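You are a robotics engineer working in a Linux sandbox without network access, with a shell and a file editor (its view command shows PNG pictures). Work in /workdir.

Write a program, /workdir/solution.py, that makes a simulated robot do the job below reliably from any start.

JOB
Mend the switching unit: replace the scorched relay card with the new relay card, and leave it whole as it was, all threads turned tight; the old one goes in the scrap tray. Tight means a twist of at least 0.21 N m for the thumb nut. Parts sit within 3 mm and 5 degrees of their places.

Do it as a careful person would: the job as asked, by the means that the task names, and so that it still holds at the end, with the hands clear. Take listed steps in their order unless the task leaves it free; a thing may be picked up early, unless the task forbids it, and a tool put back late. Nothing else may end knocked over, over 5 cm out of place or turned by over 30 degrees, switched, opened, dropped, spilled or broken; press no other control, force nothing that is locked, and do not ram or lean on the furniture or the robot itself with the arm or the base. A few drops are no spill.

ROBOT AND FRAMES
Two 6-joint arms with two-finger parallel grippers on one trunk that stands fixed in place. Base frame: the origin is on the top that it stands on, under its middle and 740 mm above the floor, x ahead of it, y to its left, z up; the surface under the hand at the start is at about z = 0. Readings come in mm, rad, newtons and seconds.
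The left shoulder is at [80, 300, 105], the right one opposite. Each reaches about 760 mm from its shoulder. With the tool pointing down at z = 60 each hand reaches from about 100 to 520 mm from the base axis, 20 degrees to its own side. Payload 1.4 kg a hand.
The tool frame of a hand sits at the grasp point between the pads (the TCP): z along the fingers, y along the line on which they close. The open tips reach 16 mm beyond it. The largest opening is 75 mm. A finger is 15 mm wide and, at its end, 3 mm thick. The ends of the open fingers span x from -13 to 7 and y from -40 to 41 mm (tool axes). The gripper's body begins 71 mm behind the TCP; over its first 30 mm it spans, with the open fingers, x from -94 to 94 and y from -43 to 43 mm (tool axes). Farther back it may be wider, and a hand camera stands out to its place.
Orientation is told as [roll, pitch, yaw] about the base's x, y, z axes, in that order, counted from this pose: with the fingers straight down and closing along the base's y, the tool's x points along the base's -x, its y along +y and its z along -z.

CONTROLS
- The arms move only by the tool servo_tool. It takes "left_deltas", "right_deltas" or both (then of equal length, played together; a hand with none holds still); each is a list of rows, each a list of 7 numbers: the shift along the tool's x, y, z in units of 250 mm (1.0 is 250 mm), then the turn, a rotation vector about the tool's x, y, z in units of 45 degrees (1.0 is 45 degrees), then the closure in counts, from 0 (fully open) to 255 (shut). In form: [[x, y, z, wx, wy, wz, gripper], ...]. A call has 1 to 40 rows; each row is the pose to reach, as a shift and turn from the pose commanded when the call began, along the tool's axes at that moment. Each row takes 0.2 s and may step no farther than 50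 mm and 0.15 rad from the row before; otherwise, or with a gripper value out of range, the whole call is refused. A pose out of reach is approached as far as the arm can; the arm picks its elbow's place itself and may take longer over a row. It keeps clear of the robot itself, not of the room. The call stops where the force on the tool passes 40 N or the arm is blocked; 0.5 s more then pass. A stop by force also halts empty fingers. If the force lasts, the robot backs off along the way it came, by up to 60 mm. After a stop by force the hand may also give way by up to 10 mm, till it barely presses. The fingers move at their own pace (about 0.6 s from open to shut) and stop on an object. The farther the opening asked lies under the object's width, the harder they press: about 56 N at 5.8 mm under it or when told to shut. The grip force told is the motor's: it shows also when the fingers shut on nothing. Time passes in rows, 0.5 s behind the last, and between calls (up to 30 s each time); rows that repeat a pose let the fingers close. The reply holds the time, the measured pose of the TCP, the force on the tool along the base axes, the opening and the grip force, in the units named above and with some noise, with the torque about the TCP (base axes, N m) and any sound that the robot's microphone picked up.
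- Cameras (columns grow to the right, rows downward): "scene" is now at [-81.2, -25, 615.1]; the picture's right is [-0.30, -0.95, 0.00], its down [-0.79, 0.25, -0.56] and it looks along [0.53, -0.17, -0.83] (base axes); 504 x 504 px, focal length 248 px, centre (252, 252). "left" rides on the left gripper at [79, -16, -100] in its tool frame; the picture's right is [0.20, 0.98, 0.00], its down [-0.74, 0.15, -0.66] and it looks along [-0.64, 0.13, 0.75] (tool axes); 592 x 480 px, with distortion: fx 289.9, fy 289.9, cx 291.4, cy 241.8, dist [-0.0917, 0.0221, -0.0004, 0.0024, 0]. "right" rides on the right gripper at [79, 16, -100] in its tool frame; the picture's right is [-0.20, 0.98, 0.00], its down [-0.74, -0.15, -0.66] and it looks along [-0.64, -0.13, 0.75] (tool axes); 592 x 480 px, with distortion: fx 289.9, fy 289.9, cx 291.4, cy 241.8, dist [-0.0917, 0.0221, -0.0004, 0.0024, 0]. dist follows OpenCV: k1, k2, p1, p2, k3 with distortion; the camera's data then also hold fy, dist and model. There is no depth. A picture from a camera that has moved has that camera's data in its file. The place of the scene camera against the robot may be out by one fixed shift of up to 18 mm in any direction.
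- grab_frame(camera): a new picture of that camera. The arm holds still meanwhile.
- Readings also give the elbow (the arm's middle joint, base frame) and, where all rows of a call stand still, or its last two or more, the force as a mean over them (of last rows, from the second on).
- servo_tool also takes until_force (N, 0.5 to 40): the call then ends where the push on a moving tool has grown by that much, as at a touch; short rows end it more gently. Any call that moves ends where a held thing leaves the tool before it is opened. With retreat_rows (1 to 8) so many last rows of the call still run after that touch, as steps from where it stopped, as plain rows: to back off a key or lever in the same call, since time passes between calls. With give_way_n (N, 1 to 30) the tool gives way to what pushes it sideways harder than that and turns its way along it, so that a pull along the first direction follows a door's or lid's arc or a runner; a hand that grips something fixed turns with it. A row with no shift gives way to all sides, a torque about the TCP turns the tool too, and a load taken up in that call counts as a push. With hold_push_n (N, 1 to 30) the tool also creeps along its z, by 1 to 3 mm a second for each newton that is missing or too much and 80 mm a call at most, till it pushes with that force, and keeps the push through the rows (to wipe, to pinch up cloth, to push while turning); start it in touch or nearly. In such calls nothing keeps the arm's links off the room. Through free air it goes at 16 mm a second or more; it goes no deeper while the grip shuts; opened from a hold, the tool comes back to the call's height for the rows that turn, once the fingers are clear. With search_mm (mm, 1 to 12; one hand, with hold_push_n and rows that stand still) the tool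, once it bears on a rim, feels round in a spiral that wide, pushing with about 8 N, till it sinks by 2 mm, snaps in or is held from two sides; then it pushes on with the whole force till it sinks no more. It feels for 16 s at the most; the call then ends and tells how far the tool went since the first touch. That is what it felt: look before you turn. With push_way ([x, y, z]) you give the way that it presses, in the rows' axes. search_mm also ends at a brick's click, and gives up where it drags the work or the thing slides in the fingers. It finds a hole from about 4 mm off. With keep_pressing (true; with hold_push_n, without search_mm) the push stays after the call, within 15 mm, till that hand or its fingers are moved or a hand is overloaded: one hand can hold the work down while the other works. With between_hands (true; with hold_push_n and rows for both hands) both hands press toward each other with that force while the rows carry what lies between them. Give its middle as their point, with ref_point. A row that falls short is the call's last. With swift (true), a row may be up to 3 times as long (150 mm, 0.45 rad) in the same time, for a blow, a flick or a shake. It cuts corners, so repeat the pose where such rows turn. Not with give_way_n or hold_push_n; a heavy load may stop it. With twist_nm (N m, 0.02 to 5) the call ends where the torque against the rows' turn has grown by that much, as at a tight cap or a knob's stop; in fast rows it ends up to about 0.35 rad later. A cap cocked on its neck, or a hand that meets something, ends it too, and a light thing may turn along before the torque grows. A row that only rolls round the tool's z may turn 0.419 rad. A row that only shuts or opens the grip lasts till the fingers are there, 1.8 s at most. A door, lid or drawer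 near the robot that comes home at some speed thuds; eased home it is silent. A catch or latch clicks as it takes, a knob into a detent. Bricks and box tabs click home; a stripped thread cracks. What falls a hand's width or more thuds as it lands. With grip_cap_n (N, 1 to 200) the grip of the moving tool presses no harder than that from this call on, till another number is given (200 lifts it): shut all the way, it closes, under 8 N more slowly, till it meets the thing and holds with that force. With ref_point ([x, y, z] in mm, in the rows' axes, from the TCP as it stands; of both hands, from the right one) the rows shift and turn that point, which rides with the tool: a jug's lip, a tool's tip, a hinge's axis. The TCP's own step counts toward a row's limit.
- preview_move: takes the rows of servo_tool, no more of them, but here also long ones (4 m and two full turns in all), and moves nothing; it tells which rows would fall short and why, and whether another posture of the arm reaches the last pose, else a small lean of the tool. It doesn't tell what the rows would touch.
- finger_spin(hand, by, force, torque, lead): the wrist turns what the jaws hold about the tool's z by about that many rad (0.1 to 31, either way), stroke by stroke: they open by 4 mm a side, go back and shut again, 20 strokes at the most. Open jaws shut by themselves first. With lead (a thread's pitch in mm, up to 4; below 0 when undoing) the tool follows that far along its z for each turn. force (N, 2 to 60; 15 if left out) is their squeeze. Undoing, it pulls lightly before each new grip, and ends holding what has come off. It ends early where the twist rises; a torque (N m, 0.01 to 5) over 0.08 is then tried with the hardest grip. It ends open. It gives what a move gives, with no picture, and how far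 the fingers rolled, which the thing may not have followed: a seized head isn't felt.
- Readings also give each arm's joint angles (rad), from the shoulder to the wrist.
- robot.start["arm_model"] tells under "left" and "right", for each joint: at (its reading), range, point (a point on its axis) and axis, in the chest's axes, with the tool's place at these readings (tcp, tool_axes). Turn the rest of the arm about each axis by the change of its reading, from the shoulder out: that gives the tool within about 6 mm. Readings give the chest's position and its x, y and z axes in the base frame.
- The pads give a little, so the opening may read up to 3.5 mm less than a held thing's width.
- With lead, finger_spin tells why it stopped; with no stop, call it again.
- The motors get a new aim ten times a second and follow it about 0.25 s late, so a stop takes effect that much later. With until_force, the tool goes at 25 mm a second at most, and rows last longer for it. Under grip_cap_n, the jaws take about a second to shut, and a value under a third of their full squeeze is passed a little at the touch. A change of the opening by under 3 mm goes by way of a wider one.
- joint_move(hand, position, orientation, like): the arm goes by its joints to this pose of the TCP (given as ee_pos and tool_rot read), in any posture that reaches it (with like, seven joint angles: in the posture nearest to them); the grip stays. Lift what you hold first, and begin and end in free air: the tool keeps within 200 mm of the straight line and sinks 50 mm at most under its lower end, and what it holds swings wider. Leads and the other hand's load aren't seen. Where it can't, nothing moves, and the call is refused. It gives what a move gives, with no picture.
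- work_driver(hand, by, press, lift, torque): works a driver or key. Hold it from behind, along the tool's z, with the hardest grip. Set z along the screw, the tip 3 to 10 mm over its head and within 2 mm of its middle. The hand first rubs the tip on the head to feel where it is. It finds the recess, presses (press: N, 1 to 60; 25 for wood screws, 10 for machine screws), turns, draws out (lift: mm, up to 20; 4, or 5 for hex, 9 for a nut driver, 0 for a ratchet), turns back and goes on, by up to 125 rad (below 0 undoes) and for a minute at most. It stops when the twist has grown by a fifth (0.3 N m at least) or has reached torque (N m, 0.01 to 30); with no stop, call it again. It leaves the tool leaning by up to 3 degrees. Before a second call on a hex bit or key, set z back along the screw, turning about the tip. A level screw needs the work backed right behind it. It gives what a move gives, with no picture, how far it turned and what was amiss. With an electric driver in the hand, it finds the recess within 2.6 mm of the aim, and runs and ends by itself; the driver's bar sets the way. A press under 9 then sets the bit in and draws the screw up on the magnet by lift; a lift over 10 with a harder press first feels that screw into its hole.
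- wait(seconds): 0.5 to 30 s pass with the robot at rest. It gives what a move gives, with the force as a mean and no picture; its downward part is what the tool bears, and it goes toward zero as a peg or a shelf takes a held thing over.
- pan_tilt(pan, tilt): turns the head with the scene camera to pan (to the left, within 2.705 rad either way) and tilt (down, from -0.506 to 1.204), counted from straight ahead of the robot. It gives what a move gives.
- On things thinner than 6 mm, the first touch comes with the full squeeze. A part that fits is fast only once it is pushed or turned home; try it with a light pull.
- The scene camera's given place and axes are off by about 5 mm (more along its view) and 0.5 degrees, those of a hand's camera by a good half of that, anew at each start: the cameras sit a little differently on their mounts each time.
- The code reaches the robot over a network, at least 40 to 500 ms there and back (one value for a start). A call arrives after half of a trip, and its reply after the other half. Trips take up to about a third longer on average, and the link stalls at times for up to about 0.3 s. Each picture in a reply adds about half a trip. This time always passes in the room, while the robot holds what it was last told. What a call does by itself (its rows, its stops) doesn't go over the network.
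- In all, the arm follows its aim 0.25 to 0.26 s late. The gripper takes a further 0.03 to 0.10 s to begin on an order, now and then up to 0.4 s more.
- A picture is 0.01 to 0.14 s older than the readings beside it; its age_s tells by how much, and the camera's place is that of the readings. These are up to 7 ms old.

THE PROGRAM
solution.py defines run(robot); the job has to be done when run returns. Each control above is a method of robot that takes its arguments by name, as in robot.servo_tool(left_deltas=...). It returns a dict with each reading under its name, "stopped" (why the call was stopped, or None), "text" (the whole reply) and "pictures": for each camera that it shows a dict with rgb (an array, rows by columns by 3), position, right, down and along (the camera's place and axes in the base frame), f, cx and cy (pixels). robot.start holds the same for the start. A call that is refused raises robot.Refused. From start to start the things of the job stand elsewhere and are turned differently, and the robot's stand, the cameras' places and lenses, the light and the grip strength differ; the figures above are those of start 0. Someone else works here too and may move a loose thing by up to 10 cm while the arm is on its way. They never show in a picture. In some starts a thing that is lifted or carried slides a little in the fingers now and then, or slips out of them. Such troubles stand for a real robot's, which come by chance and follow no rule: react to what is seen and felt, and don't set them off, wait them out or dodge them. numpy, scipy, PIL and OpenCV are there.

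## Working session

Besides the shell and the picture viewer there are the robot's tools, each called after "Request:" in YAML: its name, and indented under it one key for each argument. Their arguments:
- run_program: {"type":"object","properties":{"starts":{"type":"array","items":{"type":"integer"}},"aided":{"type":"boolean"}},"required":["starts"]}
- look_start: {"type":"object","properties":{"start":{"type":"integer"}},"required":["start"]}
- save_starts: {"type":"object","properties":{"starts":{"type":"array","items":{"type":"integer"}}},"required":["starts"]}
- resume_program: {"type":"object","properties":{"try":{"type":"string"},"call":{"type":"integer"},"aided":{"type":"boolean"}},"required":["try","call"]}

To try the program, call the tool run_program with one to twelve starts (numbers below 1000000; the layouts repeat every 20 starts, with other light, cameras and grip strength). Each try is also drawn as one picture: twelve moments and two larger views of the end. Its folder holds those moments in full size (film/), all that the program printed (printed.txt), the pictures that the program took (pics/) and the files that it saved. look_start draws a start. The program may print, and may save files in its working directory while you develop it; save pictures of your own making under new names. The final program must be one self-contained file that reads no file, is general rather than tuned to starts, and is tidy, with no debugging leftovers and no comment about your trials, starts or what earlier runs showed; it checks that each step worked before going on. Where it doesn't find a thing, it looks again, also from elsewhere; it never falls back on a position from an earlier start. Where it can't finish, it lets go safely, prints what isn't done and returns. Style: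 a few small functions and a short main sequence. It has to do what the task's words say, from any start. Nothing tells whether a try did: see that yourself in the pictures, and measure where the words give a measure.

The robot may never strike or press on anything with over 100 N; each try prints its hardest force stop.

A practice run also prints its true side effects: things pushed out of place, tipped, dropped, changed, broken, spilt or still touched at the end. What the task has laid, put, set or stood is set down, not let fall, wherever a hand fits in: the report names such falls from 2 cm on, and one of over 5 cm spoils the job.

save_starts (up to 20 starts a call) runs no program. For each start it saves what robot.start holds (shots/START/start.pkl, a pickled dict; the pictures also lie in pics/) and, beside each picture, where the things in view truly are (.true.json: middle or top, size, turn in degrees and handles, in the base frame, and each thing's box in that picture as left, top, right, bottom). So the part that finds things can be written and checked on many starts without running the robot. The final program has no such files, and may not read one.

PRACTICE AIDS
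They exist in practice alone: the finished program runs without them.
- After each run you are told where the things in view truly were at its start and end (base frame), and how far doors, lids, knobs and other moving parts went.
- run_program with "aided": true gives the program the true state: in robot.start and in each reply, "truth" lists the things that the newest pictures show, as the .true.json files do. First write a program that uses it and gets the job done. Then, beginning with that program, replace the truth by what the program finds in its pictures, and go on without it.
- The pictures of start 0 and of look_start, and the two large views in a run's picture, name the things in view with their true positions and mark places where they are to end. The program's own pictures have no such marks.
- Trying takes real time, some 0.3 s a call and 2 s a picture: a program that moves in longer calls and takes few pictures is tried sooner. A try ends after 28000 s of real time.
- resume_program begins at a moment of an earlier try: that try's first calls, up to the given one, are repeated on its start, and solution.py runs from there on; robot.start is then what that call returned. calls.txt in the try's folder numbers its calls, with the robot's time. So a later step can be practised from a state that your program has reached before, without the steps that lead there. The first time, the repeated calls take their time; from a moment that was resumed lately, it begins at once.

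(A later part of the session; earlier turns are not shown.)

Request:
run_program:
  starts: [272,273,274,275,276,277,278,279,280,281,282,283]

```text
start 272: the program ran to its end; ended at 947 s after 562 calls; force stops 0; side effects: none; picture: runs/071_start272/film.png
truly, at the start (base frame, mm): relay card middle [330.0, 309.0, 17.0], turned 151.0 degrees; clear guard middle [338.0, -42.0, 68.0], turned -90.0 degrees; link plug middle [338.0, 10.0, 50.0], turned -90.0 degrees; thumb nut middle [338.0, 56.0, 79.0], turned -90.0 degrees; link plug middle [338.0, -94.0, 50.0], turned -90.0 degrees; thumb nut middle [338.0, -140.0, 79.0], turned -90.0 degrees; scorched relay card middle [338.0, -42.0, 41.0], turned -90.0 degrees; scrap tray top [259.0, -326.0, 4.0], turned -73.0 degrees; scrap tray middle [259.0, -326.0, 15.0], turned -73.0 degrees; leaflet middle [574.0, -87.0, 133.0], turned -87.0 degrees
truly, at the end (base frame, mm): relay card middle [338.0, -42.0, 41.0], turned -90.0 degrees; clear guard middle [338.0, -42.0, 67.0], turned -90.0 degrees; link plug middle [338.0, 10.0, 50.0], turned -90.0 degrees; thumb nut middle [338.0, 56.0, 79.0], turned 31.0 degrees; link plug middle [338.0, -94.0, 50.0], turned -90.0 degrees; thumb nut middle [338.0, -140.0, 79.0], turned 24.0 degrees; scorched relay card middle [259.0, -327.0, 15.0], turned -73.0 degrees; scrap tray top [259.0, -326.0, 4.0], turned -73.0 degrees; scrap tray middle [259.0, -326.0, 15.0], turned -73.0 degrees
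The left thumb nut bears a twist of 0.39 N m.
The right thumb nut bears a twist of 0.56 N m.
The switching unit is mended.

start 273: the program ran to its end; ended at 1226 s after 594 calls; force stops 0; side effects: none; picture: runs/071_start273/film.png
truly, at the start (base frame, mm): relay card middle [277.0, 339.0, 17.0], turned 153.0 degrees; clear guard middle [338.0, 8.0, 68.0], turned -90.0 degrees; link plug middle [338.0, 60.0, 50.0], turned -90.0 degrees; thumb nut middle [338.0, 106.0, 79.0], turned -90.0 degrees; link plug middle [338.0, -44.0, 50.0], turned -90.0 degrees; thumb nut middle [338.0, -90.0, 79.0], turned -90.0 degrees; scorched relay card middle [338.0, 8.0, 41.0], turned -90.0 degrees; scrap tray top [404.0, -255.0, 4.0], turned -83.0 degrees; scrap tray middle [404.0, -255.0, 15.0], turned -83.0 degrees; leaflet middle [610.0, -33.0, 133.0], turned -96.0 degrees
truly, at the end (base frame, mm): relay card middle [338.0, 8.0, 41.0], turned -90.0 degrees; clear guard middle [337.0, 8.0, 67.0], turned -90.0 degrees; link plug middle [338.0, 60.0, 50.0], turned -90.0 degrees; thumb nut middle [338.0, 106.0, 79.0], turned 27.0 degrees; link plug middle [338.0, -44.0, 50.0], turned -90.0 degrees; thumb nut middle [338.0, -90.0, 79.0], turned -110.0 degrees; scorched relay card middle [405.0, -256.0, 15.0], turned -83.0 degrees; scrap tray top [404.0, -255.0, 4.0], turned -83.0 degrees; scrap tray middle [404.0, -255.0, 15.0], turned -83.0 degrees
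The left thumb nut bears a twist of 0.14 N m.
The left thumb nut bears a twist of 0.44 N m.
The right thumb nut bears a twist of 0.37 N m.
The switching unit is mended.

start 274: the program ran to its end; ended at 866 s after 550 calls; force stops 0; side effects: none; picture: runs/071_start274/film.png
truly, at the start (base frame, mm): relay card middle [350.0, 271.0, 17.0], turned -9.0 degrees; clear guard middle [288.0, 58.0, 68.0], turned -90.0 degrees; link plug middle [288.0, 110.0, 50.0], turned -90.0 degrees; thumb nut middle [288.0, 156.0, 79.0], turned -90.0 degrees; link plug middle [288.0, 6.0, 50.0], turned -90.0 degrees; thumb nut middle [288.0, -40.0, 79.0], turned -90.0 degrees; scorched relay card middle [288.0, 58.0, 41.0], turned -90.0 degrees; scrap tray top [220.0, -243.0, 4.0], turned -95.0 degrees; scrap tray middle [220.0, -243.0, 15.0], turned -95.0 degrees; leaflet middle [509.0, -3.0, 133.0], turned -89.0 degrees
truly, at the end (base frame, mm): relay card middle [288.0, 57.0, 41.0], turned -90.0 degrees; clear guard middle [288.0, 58.0, 67.0], turned -90.0 degrees; link plug middle [288.0, 110.0, 50.0], turned -90.0 degrees; thumb nut middle [288.0, 156.0, 79.0], turned 13.0 degrees; link plug middle [288.0, 6.0, 50.0], turned -91.0 degrees; thumb nut middle [288.0, -40.0, 79.0], turned -4.0 degrees; scorched relay card middle [220.0, -244.0, 15.0], turned -95.0 degrees; scrap tray top [220.0, -243.0, 4.0], turned -95.0 degrees; scrap tray middle [220.0, -243.0, 15.0], turned -95.0 degrees; leaflet middle [509.0, -3.0, 133.0], turned -89.0 degrees
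The left thumb nut bears a twist of 0.48 N m.
The right thumb nut bears a twist of 0.48 N m.
The switching unit is mended.

start 275: the program ran to its end; ended at 975 s after 556 calls; force stops 0; side effects: none; picture: runs/071_start275/film.png
truly, at the start (base frame, mm): relay card middle [392.0, 357.0, 18.0], turned -166.0 degrees; clear guard middle [338.0, 58.0, 68.0], turned -90.0 degrees; link plug middle [338.0, 110.0, 50.0], turned -90.0 degrees; thumb nut middle [338.0, 156.0, 79.0], turned -90.0 degrees; link plug middle [338.0, 6.0, 50.0], turned -90.0 degrees; thumb nut middle [338.0, -40.0, 79.0], turned -90.0 degrees; scorched relay card middle [338.0, 58.0, 41.0], turned -90.0 degrees; scrap tray top [211.0, -208.0, 4.0], turned -93.0 degrees; scrap tray middle [211.0, -208.0, 15.0], turned -93.0 degrees; leaflet middle [571.0, 67.0, 133.0], turned -73.0 degrees
truly, at the end (base frame, mm): relay card middle [338.0, 58.0, 41.0], turned -90.0 degrees; clear guard middle [338.0, 59.0, 67.0], turned -90.0 degrees; link plug middle [338.0, 110.0, 50.0], turned -90.0 degrees; thumb nut middle [338.0, 156.0, 79.0], turned 8.0 degrees; link plug middle [338.0, 6.0, 50.0], turned -90.0 degrees; thumb nut middle [338.0, -40.0, 79.0], turned -109.0 degrees; scorched relay card middle [211.0, -208.0, 15.0], turned -94.0 degrees; scrap tray top [211.0, -208.0, 4.0], turned -93.0 degrees; scrap tray middle [211.0, -208.0, 15.0], turned -93.0 degrees
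The left thumb nut bears a twist of 0.53 N m.
The right thumb nut bears a twist of 0.51 N m.
The switching unit is mended.

start 276: the program ran to its end; ended at 933 s after 564 calls; force stops 0; side effects: none; picture: runs/071_start276/film.png
truly, at the start (base frame, mm): relay card middle [363.0, 220.0, 20.0], turned 97.0 degrees; clear guard middle [338.0, 8.0, 68.0], turned -90.0 degrees; link plug middle [338.0, 60.0, 50.0], turned -90.0 degrees; thumb nut middle [338.0, 106.0, 79.0], turned -90.0 degrees; link plug middle [338.0, -44.0, 50.0], turned -90.0 degrees; thumb nut middle [338.0, -90.0, 79.0], turned -90.0 degrees; scorched relay card middle [338.0, 8.0, 41.0], turned -90.0 degrees; scrap tray top [276.0, -307.0, 4.0], turned -94.0 degrees; scrap tray middle [276.0, -307.0, 15.0], turned -94.0 degrees; leaflet middle [591.0, -100.0, 133.0], turned -81.0 degrees
truly, at the end (base frame, mm): relay card middle [338.0, 8.0, 41.0], turned -90.0 degrees; clear guard middle [338.0, 7.0, 67.0], turned -90.0 degrees; link plug middle [338.0, 60.0, 50.0], turned -90.0 degrees; thumb nut middle [338.0, 106.0, 79.0], turned 28.0 degrees; link plug middle [338.0, -44.0, 50.0], turned -90.0 degrees; thumb nut middle [338.0, -90.0, 79.0], turned 12.0 degrees; scorched relay card middle [274.0, -306.0, 15.0], turned -95.0 degrees; scrap tray top [276.0, -307.0, 4.0], turned -94.0 degrees; scrap tray middle [276.0, -307.0, 15.0], turned -94.0 degrees; leaflet middle [591.0, -100.0, 133.0], turned -81.0 degrees
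The left thumb nut bears a twist of 0.43 N m.
The right thumb nut bears a twist of 0.49 N m.
The switching unit is mended.

start 277: the program ran to its end; ended at 972 s after 569 calls; force stops 0; side effects: none; picture: runs/071_start277/film.png
truly, at the start (base frame, mm): relay card middle [420.0, 272.0, 11.0], turned 95.0 degrees; clear guard middle [338.0, -42.0, 68.0], turned -90.0 degrees; link plug middle [338.0, 10.0, 50.0], turned -90.0 degrees; thumb nut middle [338.0, 56.0, 79.0], turned -90.0 degrees; link plug middle [338.0, -94.0, 50.0], turned -90.0 degrees; thumb nut middle [338.0, -140.0, 79.0], turned -90.0 degrees; scorched relay card middle [338.0, -42.0, 41.0], turned -90.0 degrees; scrap tray top [292.0, -310.0, 4.0], turned -85.0 degrees; scrap tray middle [292.0, -310.0, 15.0], turned -85.0 degrees; leaflet middle [596.0, -39.0, 133.0], turned -94.0 degrees
truly, at the end (base frame, mm): relay card middle [338.0, -42.0, 41.0], turned -90.0 degrees; clear guard middle [338.0, -41.0, 67.0], turned -90.0 degrees; link plug middle [338.0, 10.0, 50.0], turned -90.0 degrees; thumb nut middle [338.0, 56.0, 79.0], turned 26.0 degrees; link plug middle [338.0, -94.0, 50.0], turned -90.0 degrees; thumb nut middle [338.0, -140.0, 79.0], turned 11.0 degrees; scorched relay card middle [291.0, -309.0, 15.0], turned -86.0 degrees; scrap tray top [292.0, -310.0, 4.0], turned -85.0 degrees; scrap tray middle [292.0, -310.0, 15.0], turned -85.0 degrees
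Mishap: the guard is no longer where it was.
The left thumb nut bears a twist of 0.42 N m.
The right thumb nut bears a twist of 0.45 N m.
The switching unit is mended.

start 278: the program ran to its end; ended at 946 s after 555 calls; force stops 0; side effects: none; picture: runs/071_start278/film.png
truly, at the start (base frame, mm): relay card middle [330.0, 134.0, 13.0], turned -32.0 degrees; clear guard middle [288.0, -42.0, 68.0], turned -90.0 degrees; link plug middle [288.0, 10.0, 50.0], turned -90.0 degrees; thumb nut middle [288.0, 56.0, 79.0], turned -90.0 degrees; link plug middle [288.0, -94.0, 50.0], turned -90.0 degrees; thumb nut middle [288.0, -140.0, 79.0], turned -90.0 degrees; scorched relay card middle [288.0, -42.0, 41.0], turned -90.0 degrees; scrap tray top [300.0, -322.0, 4.0], turned -84.0 degrees; scrap tray middle [300.0, -322.0, 15.0], turned -84.0 degrees; leaflet middle [530.0, -123.0, 133.0], turned -92.0 degrees
truly, at the end (base frame, mm): relay card middle [288.0, -42.0, 41.0], turned -90.0 degrees; clear guard middle [289.0, -41.0, 67.0], turned -90.0 degrees; link plug middle [288.0, 10.0, 50.0], turned -90.0 degrees; thumb nut middle [288.0, 56.0, 79.0], turned -6.0 degrees; link plug middle [288.0, -94.0, 50.0], turned -90.0 degrees; thumb nut middle [288.0, -140.0, 79.0], turned 11.0 degrees; scorched relay card middle [302.0, -322.0, 15.0], turned -84.0 degrees; scrap tray top [300.0, -322.0, 4.0], turned -84.0 degrees; scrap tray middle [300.0, -322.0, 15.0], turned -84.0 degrees; leaflet middle [530.0, -123.0, 133.0], turned -92.0 degrees
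The left thumb nut bears a twist of 0.55 N m.
The right thumb nut bears a twist of 0.26 N m.
The right thumb nut bears a twist of 0.27 N m.
The right thumb nut bears a twist of 0.46 N m.
The switching unit is mended.

start 279: the program ran to its end; ended at 934 s after 566 calls; force stops 0; side effects: none; picture: runs/071_start279/film.png
truly, at the start (base frame, mm): relay card middle [363.0, 238.0, 13.0], turned -179.0 degrees; clear guard middle [288.0, -42.0, 68.0], turned -90.0 degrees; link plug middle [288.0, 10.0, 50.0], turned -90.0 degrees; thumb nut middle [288.0, 56.0, 79.0], turned -90.0 degrees; link plug middle [288.0, -94.0, 50.0], turned -90.0 degrees; thumb nut middle [288.0, -140.0, 79.0], turned -90.0 degrees; scorched relay card middle [288.0, -42.0, 41.0], turned -90.0 degrees; scrap tray top [389.0, -363.0, 4.0], turned -94.0 degrees; scrap tray middle [389.0, -363.0, 15.0], turned -94.0 degrees; leaflet middle [519.0, -34.0, 133.0], turned -98.0 degrees
truly, at the end (base frame, mm): relay card middle [288.0, -42.0, 41.0], turned -90.0 degrees; clear guard middle [288.0, -43.0, 67.0], turned -90.0 degrees; link plug middle [288.0, 10.0, 50.0], turned -90.0 degrees; thumb nut middle [288.0, 56.0, 79.0], turned 28.0 degrees; link plug middle [288.0, -94.0, 50.0], turned -90.0 degrees; thumb nut middle [288.0, -140.0, 79.0], turned 14.0 degrees; scorched relay card middle [385.0, -364.0, 15.0], turned -94.0 degrees; scrap tray top [389.0, -363.0, 4.0], turned -94.0 degrees; scrap tray middle [389.0, -363.0, 15.0], turned -94.0 degrees; leaflet middle [519.0, -34.0, 133.0], turned -98.0 degrees
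The left thumb nut bears a twist of 0.50 N m.
The right thumb nut bears a twist of 0.41 N m.
The switching unit is mended.

start 280: the program ran to its end; ended at 1135 s after 554 calls; force stops 0; side effects: none; picture: runs/071_start280/film.png
truly, at the start (base frame, mm): relay card middle [286.0, 124.0, 18.0], turned 172.0 degrees; clear guard middle [238.0, -92.0, 68.0], turned -90.0 degrees; link plug middle [238.0, -40.0, 50.0], turned -90.0 degrees; thumb nut middle [238.0, 6.0, 79.0], turned -90.0 degrees; link plug middle [238.0, -144.0, 50.0], turned -90.0 degrees; thumb nut middle [238.0, -190.0, 79.0], turned -90.0 degrees; scorched relay card middle [238.0, -92.0, 41.0], turned -90.0 degrees; scrap tray top [285.0, -374.0, 4.0], turned -117.0 degrees; scrap tray middle [285.0, -374.0, 15.0], turned -117.0 degrees; leaflet middle [494.0, -28.0, 133.0], turned -83.0 degrees
truly, at the end (base frame, mm): relay card middle [238.0, -92.0, 41.0], turned -90.0 degrees; clear guard middle [238.0, -92.0, 67.0], turned -90.0 degrees; link plug middle [238.0, -40.0, 50.0], turned -90.0 degrees; thumb nut middle [238.0, 6.0, 79.0], turned 9.0 degrees; link plug middle [238.0, -144.0, 50.0], turned -90.0 degrees; thumb nut middle [238.0, -190.0, 79.0], turned 12.0 degrees; scorched relay card middle [285.0, -377.0, 15.0], turned -117.0 degrees; scrap tray top [285.0, -374.0, 4.0], turned -117.0 degrees; scrap tray middle [285.0, -374.0, 15.0], turned -117.0 degrees; leaflet middle [494.0, -28.0, 133.0], turned -83.0 degrees
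The left thumb nut bears a twist of 0.48 N m.
The right thumb nut bears a twist of 0.44 N m.
The switching unit is mended.

start 281: the program ran to its end; ended at 1017 s after 544 calls; force stops 0; side effects: none; picture: runs/071_start281/film.png
truly, at the start (base frame, mm): relay card middle [403.0, 280.0, 17.0], turned -56.0 degrees; clear guard middle [338.0, 8.0, 68.0], turned -90.0 degrees; link plug middle [338.0, 60.0, 50.0], turned -90.0 degrees; thumb nut middle [338.0, 106.0, 79.0], turned -90.0 degrees; link plug middle [338.0, -44.0, 50.0], turned -90.0 degrees; thumb nut middle [338.0, -90.0, 79.0], turned -90.0 degrees; scorched relay card middle [338.0, 8.0, 41.0], turned -90.0 degrees; scrap tray top [200.0, -209.0, 4.0], turned -98.0 degrees; scrap tray middle [200.0, -209.0, 15.0], turned -98.0 degrees; leaflet middle [577.0, -123.0, 133.0], turned -97.0 degrees
truly, at the end (base frame, mm): relay card middle [338.0, 8.0, 41.0], turned -90.0 degrees; clear guard middle [338.0, 8.0, 67.0], turned -90.0 degrees; link plug middle [338.0, 60.0, 50.0], turned -90.0 degrees; thumb nut middle [338.0, 106.0, 79.0], turned 28.0 degrees; link plug middle [338.0, -44.0, 50.0], turned -90.0 degrees; thumb nut middle [338.0, -90.0, 79.0], turned -110.0 degrees; scorched relay card middle [202.0, -209.0, 15.0], turned -98.0 degrees; scrap tray top [200.0, -209.0, 4.0], turned -98.0 degrees; scrap tray middle [200.0, -209.0, 15.0], turned -98.0 degrees; leaflet middle [577.0, -123.0, 133.0], turned -97.0 degrees
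The left thumb nut bears a twist of 0.47 N m.
Mishap: the right thumb nut is no longer where it was.
The right thumb nut bears a twist of 0.45 N m.
The switching unit is mended.

start 282: the program ran to its end; ended at 939 s after 566 calls; force stops 0; side effects: none; picture: runs/071_start282/film.png
truly, at the start (base frame, mm): relay card middle [426.0, 234.0, 11.0], turned 112.0 degrees; clear guard middle [338.0, 58.0, 68.0], turned -90.0 degrees; link plug middle [338.0, 110.0, 50.0], turned -90.0 degrees; thumb nut middle [338.0, 156.0, 79.0], turned -90.0 degrees; link plug middle [338.0, 6.0, 50.0], turned -90.0 degrees; thumb nut middle [338.0, -40.0, 79.0], turned -90.0 degrees; scorched relay card middle [338.0, 58.0, 41.0], turned -90.0 degrees; scrap tray top [223.0, -201.0, 4.0], turned -72.0 degrees; scrap tray middle [223.0, -201.0, 15.0], turned -72.0 degrees; leaflet middle [618.0, 71.0, 133.0], turned -89.0 degrees
truly, at the end (base frame, mm): relay card middle [338.0, 58.0, 41.0], turned -90.0 degrees; clear guard middle [338.0, 59.0, 67.0], turned -90.0 degrees; link plug middle [338.0, 110.0, 50.0], turned -90.0 degrees; thumb nut middle [338.0, 156.0, 79.0], turned 9.0 degrees; link plug middle [338.0, 6.0, 50.0], turned -90.0 degrees; thumb nut middle [338.0, -40.0, 79.0], turned -107.0 degrees; scorched relay card middle [223.0, -200.0, 15.0], turned -72.0 degrees; scrap tray top [223.0, -201.0, 4.0], turned -72.0 degrees; scrap tray middle [223.0, -201.0, 15.0], turned -72.0 degrees
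The left thumb nut bears a twist of 0.52 N m.
The right thumb nut bears a twist of 0.57 N m.
The switching unit is mended.

start 283: the program ran to its end; ended at 1096 s after 573 calls; force stops 0; side effects: none; picture: runs/071_start283/film.png
truly, at the start (base frame, mm): relay card middle [271.0, 212.0, 13.0], turned 8.0 degrees; clear guard middle [338.0, 58.0, 68.0], turned -90.0 degrees; link plug middle [338.0, 110.0, 50.0], turned -90.0 degrees; thumb nut middle [338.0, 156.0, 79.0], turned -90.0 degrees; link plug middle [338.0, 6.0, 50.0], turned -90.0 degrees; thumb nut middle [338.0, -40.0, 79.0], turned -90.0 degrees; scorched relay card middle [338.0, 58.0, 41.0], turned -90.0 degrees; scrap tray top [247.0, -194.0, 4.0], turned -95.0 degrees; scrap tray middle [247.0, -194.0, 15.0], turned -95.0 degrees; leaflet middle [568.0, 3.0, 133.0], turned -75.0 degrees
truly, at the end (base frame, mm): relay card middle [338.0, 58.0, 41.0], turned -90.0 degrees; clear guard middle [338.0, 58.0, 67.0], turned -90.0 degrees; link plug middle [338.0, 110.0, 50.0], turned -90.0 degrees; thumb nut middle [338.0, 156.0, 79.0], turned 160.0 degrees; link plug middle [338.0, 6.0, 50.0], turned -90.0 degrees; thumb nut middle [338.0, -40.0, 79.0], turned 25.0 degrees; scorched relay card middle [247.0, -195.0, 15.0], turned -96.0 degrees; scrap tray top [247.0, -194.0, 4.0], turned -95.0 degrees; scrap tray middle [247.0, -194.0, 15.0], turned -95.0 degrees; leaflet middle [568.0, 3.0, 133.0], turned -75.0 degrees
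The left thumb nut bears a twist of 0.53 N m.
The right thumb nut bears a twist of 0.46 N m.
The switching unit is mended.
```

```bash
cd /workdir; ls runs/071_start272/film | head -20; ls runs/071_start272/pics | tail -4; python - <<'E'
from PIL import Image, ImageDraw
import glob
W,H=444,360
M=Image.new('RGB',(W*4,H*3))
for k,s in enumerate(range(272,284)):
    f=sorted(glob.glob(f'runs/071_start{s}/pics/*.png'))[-1]
    im=Image.open(f).convert('RGB').resize((W,H)); ImageDraw.Draw(im).text((5,5),f'{s} {f.split("/")[-1]}',fill=(255,255,0))
    M.paste(im,(W*(k%4),H*(k//4)))
M.save('dev/end071.png')
M=Image.new('RGB',(W*4,240*3))
for k,s in enumerate(range(272,284)):
    fs=sorted(glob.glob(f'runs/071_start{s}/film/*'))
    im=Image.open(fs[11]).convert('RGB'); w,h=im.size
    im=im.crop((int(.2*w),int(.33*h),int(.88*w),int(.7*h))).resize((W,240),Image.LANCZOS); ImageDraw.Draw(im).text((5,5),f'{s} {fs[11].split("/")[-1]}',fill=(255,0,0))
    M.paste(im,(W*(k%4),240*(k//4)))
M.save('dev/end071_scene.png')
E
cmp solution.py runs/071_start272/solution.py && echo "tested file is the final file"
```

```text
00_0s.png
01_28s.png
02_75s.png
03_116s.png
04_169s.png
05_264s.png
06_357s.png
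07_503s.png
08_587s.png
09_688s.png
10_850s.png
11_947s.png
608_right.json
608_right.png
610_right.json
610_right.png
tested file is the final file
```

View /workdir/dev/end071.png

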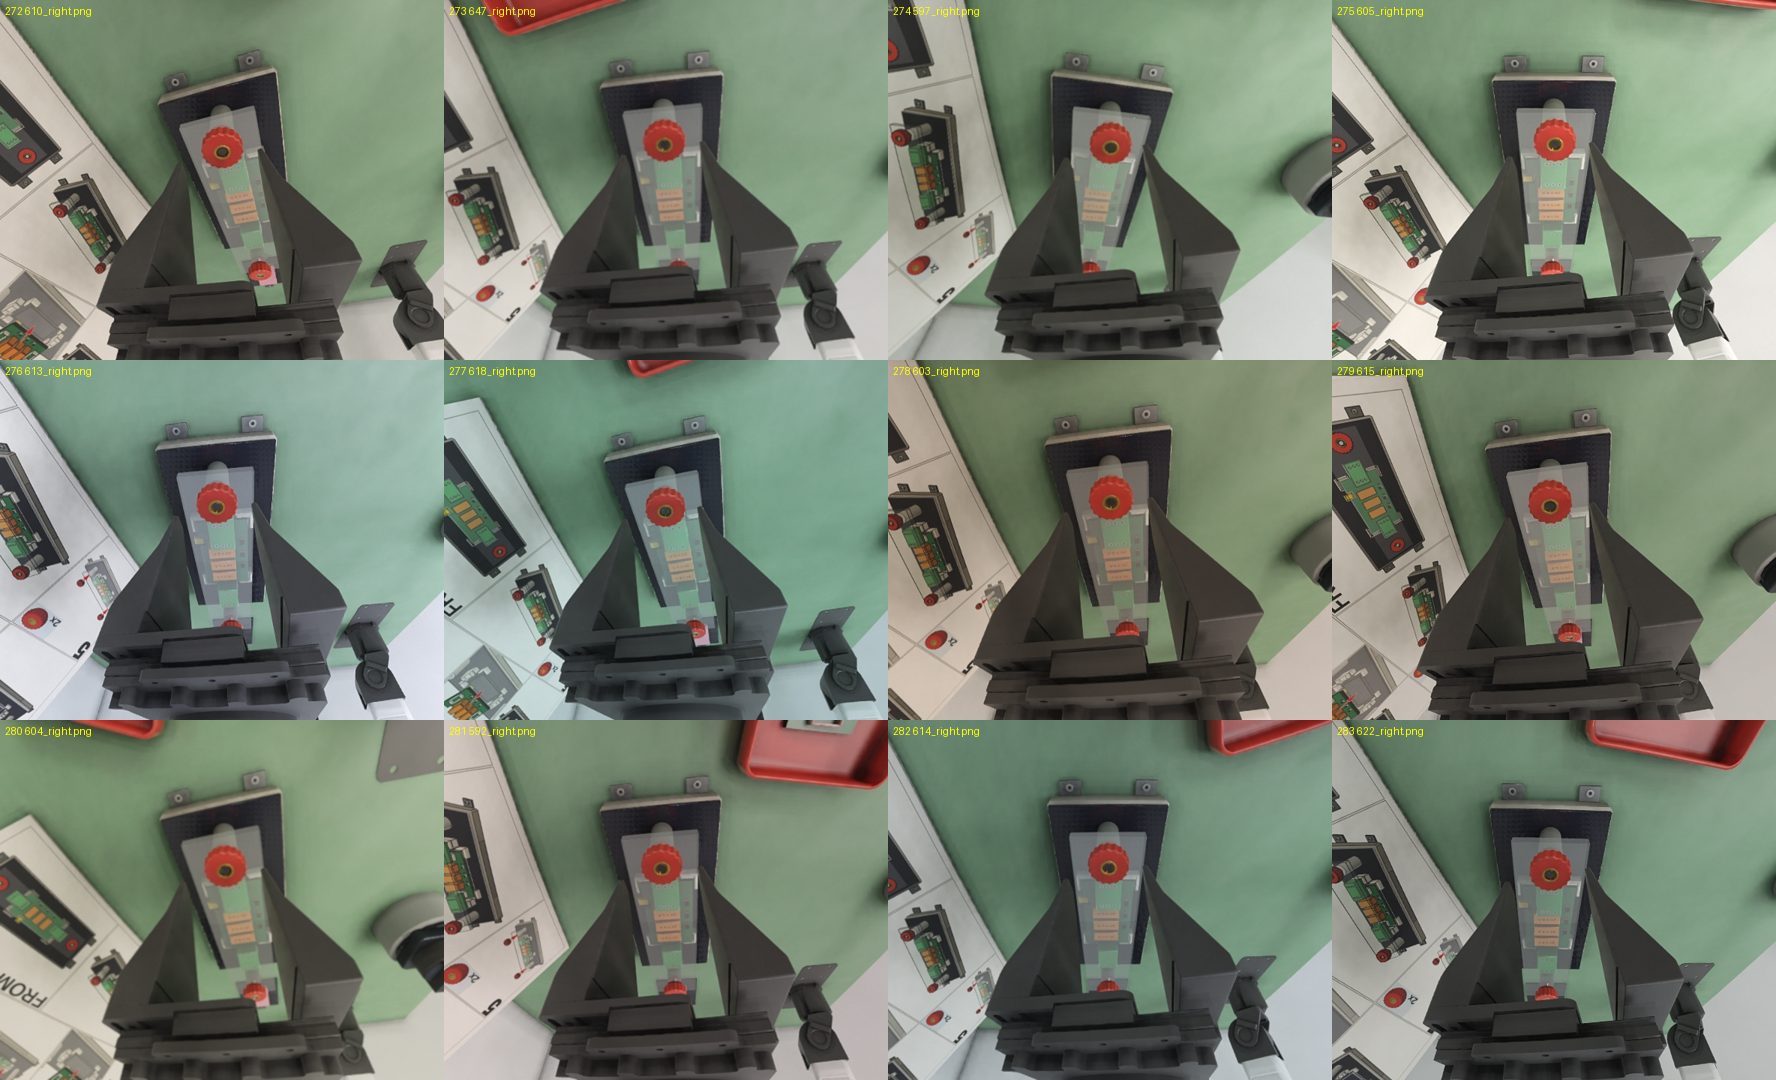

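View /workdir/dev/end071_scene.png

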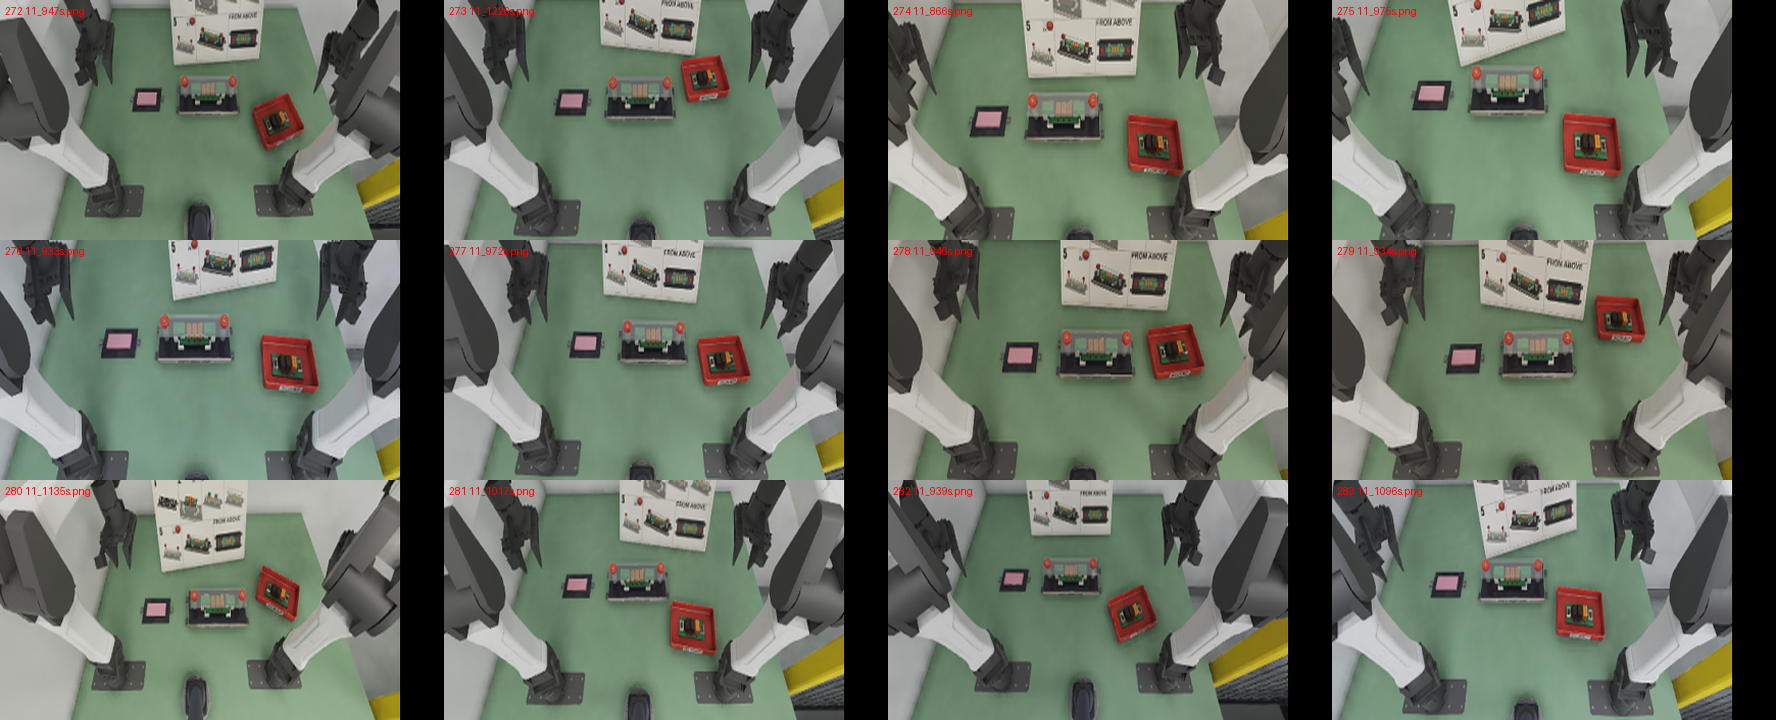

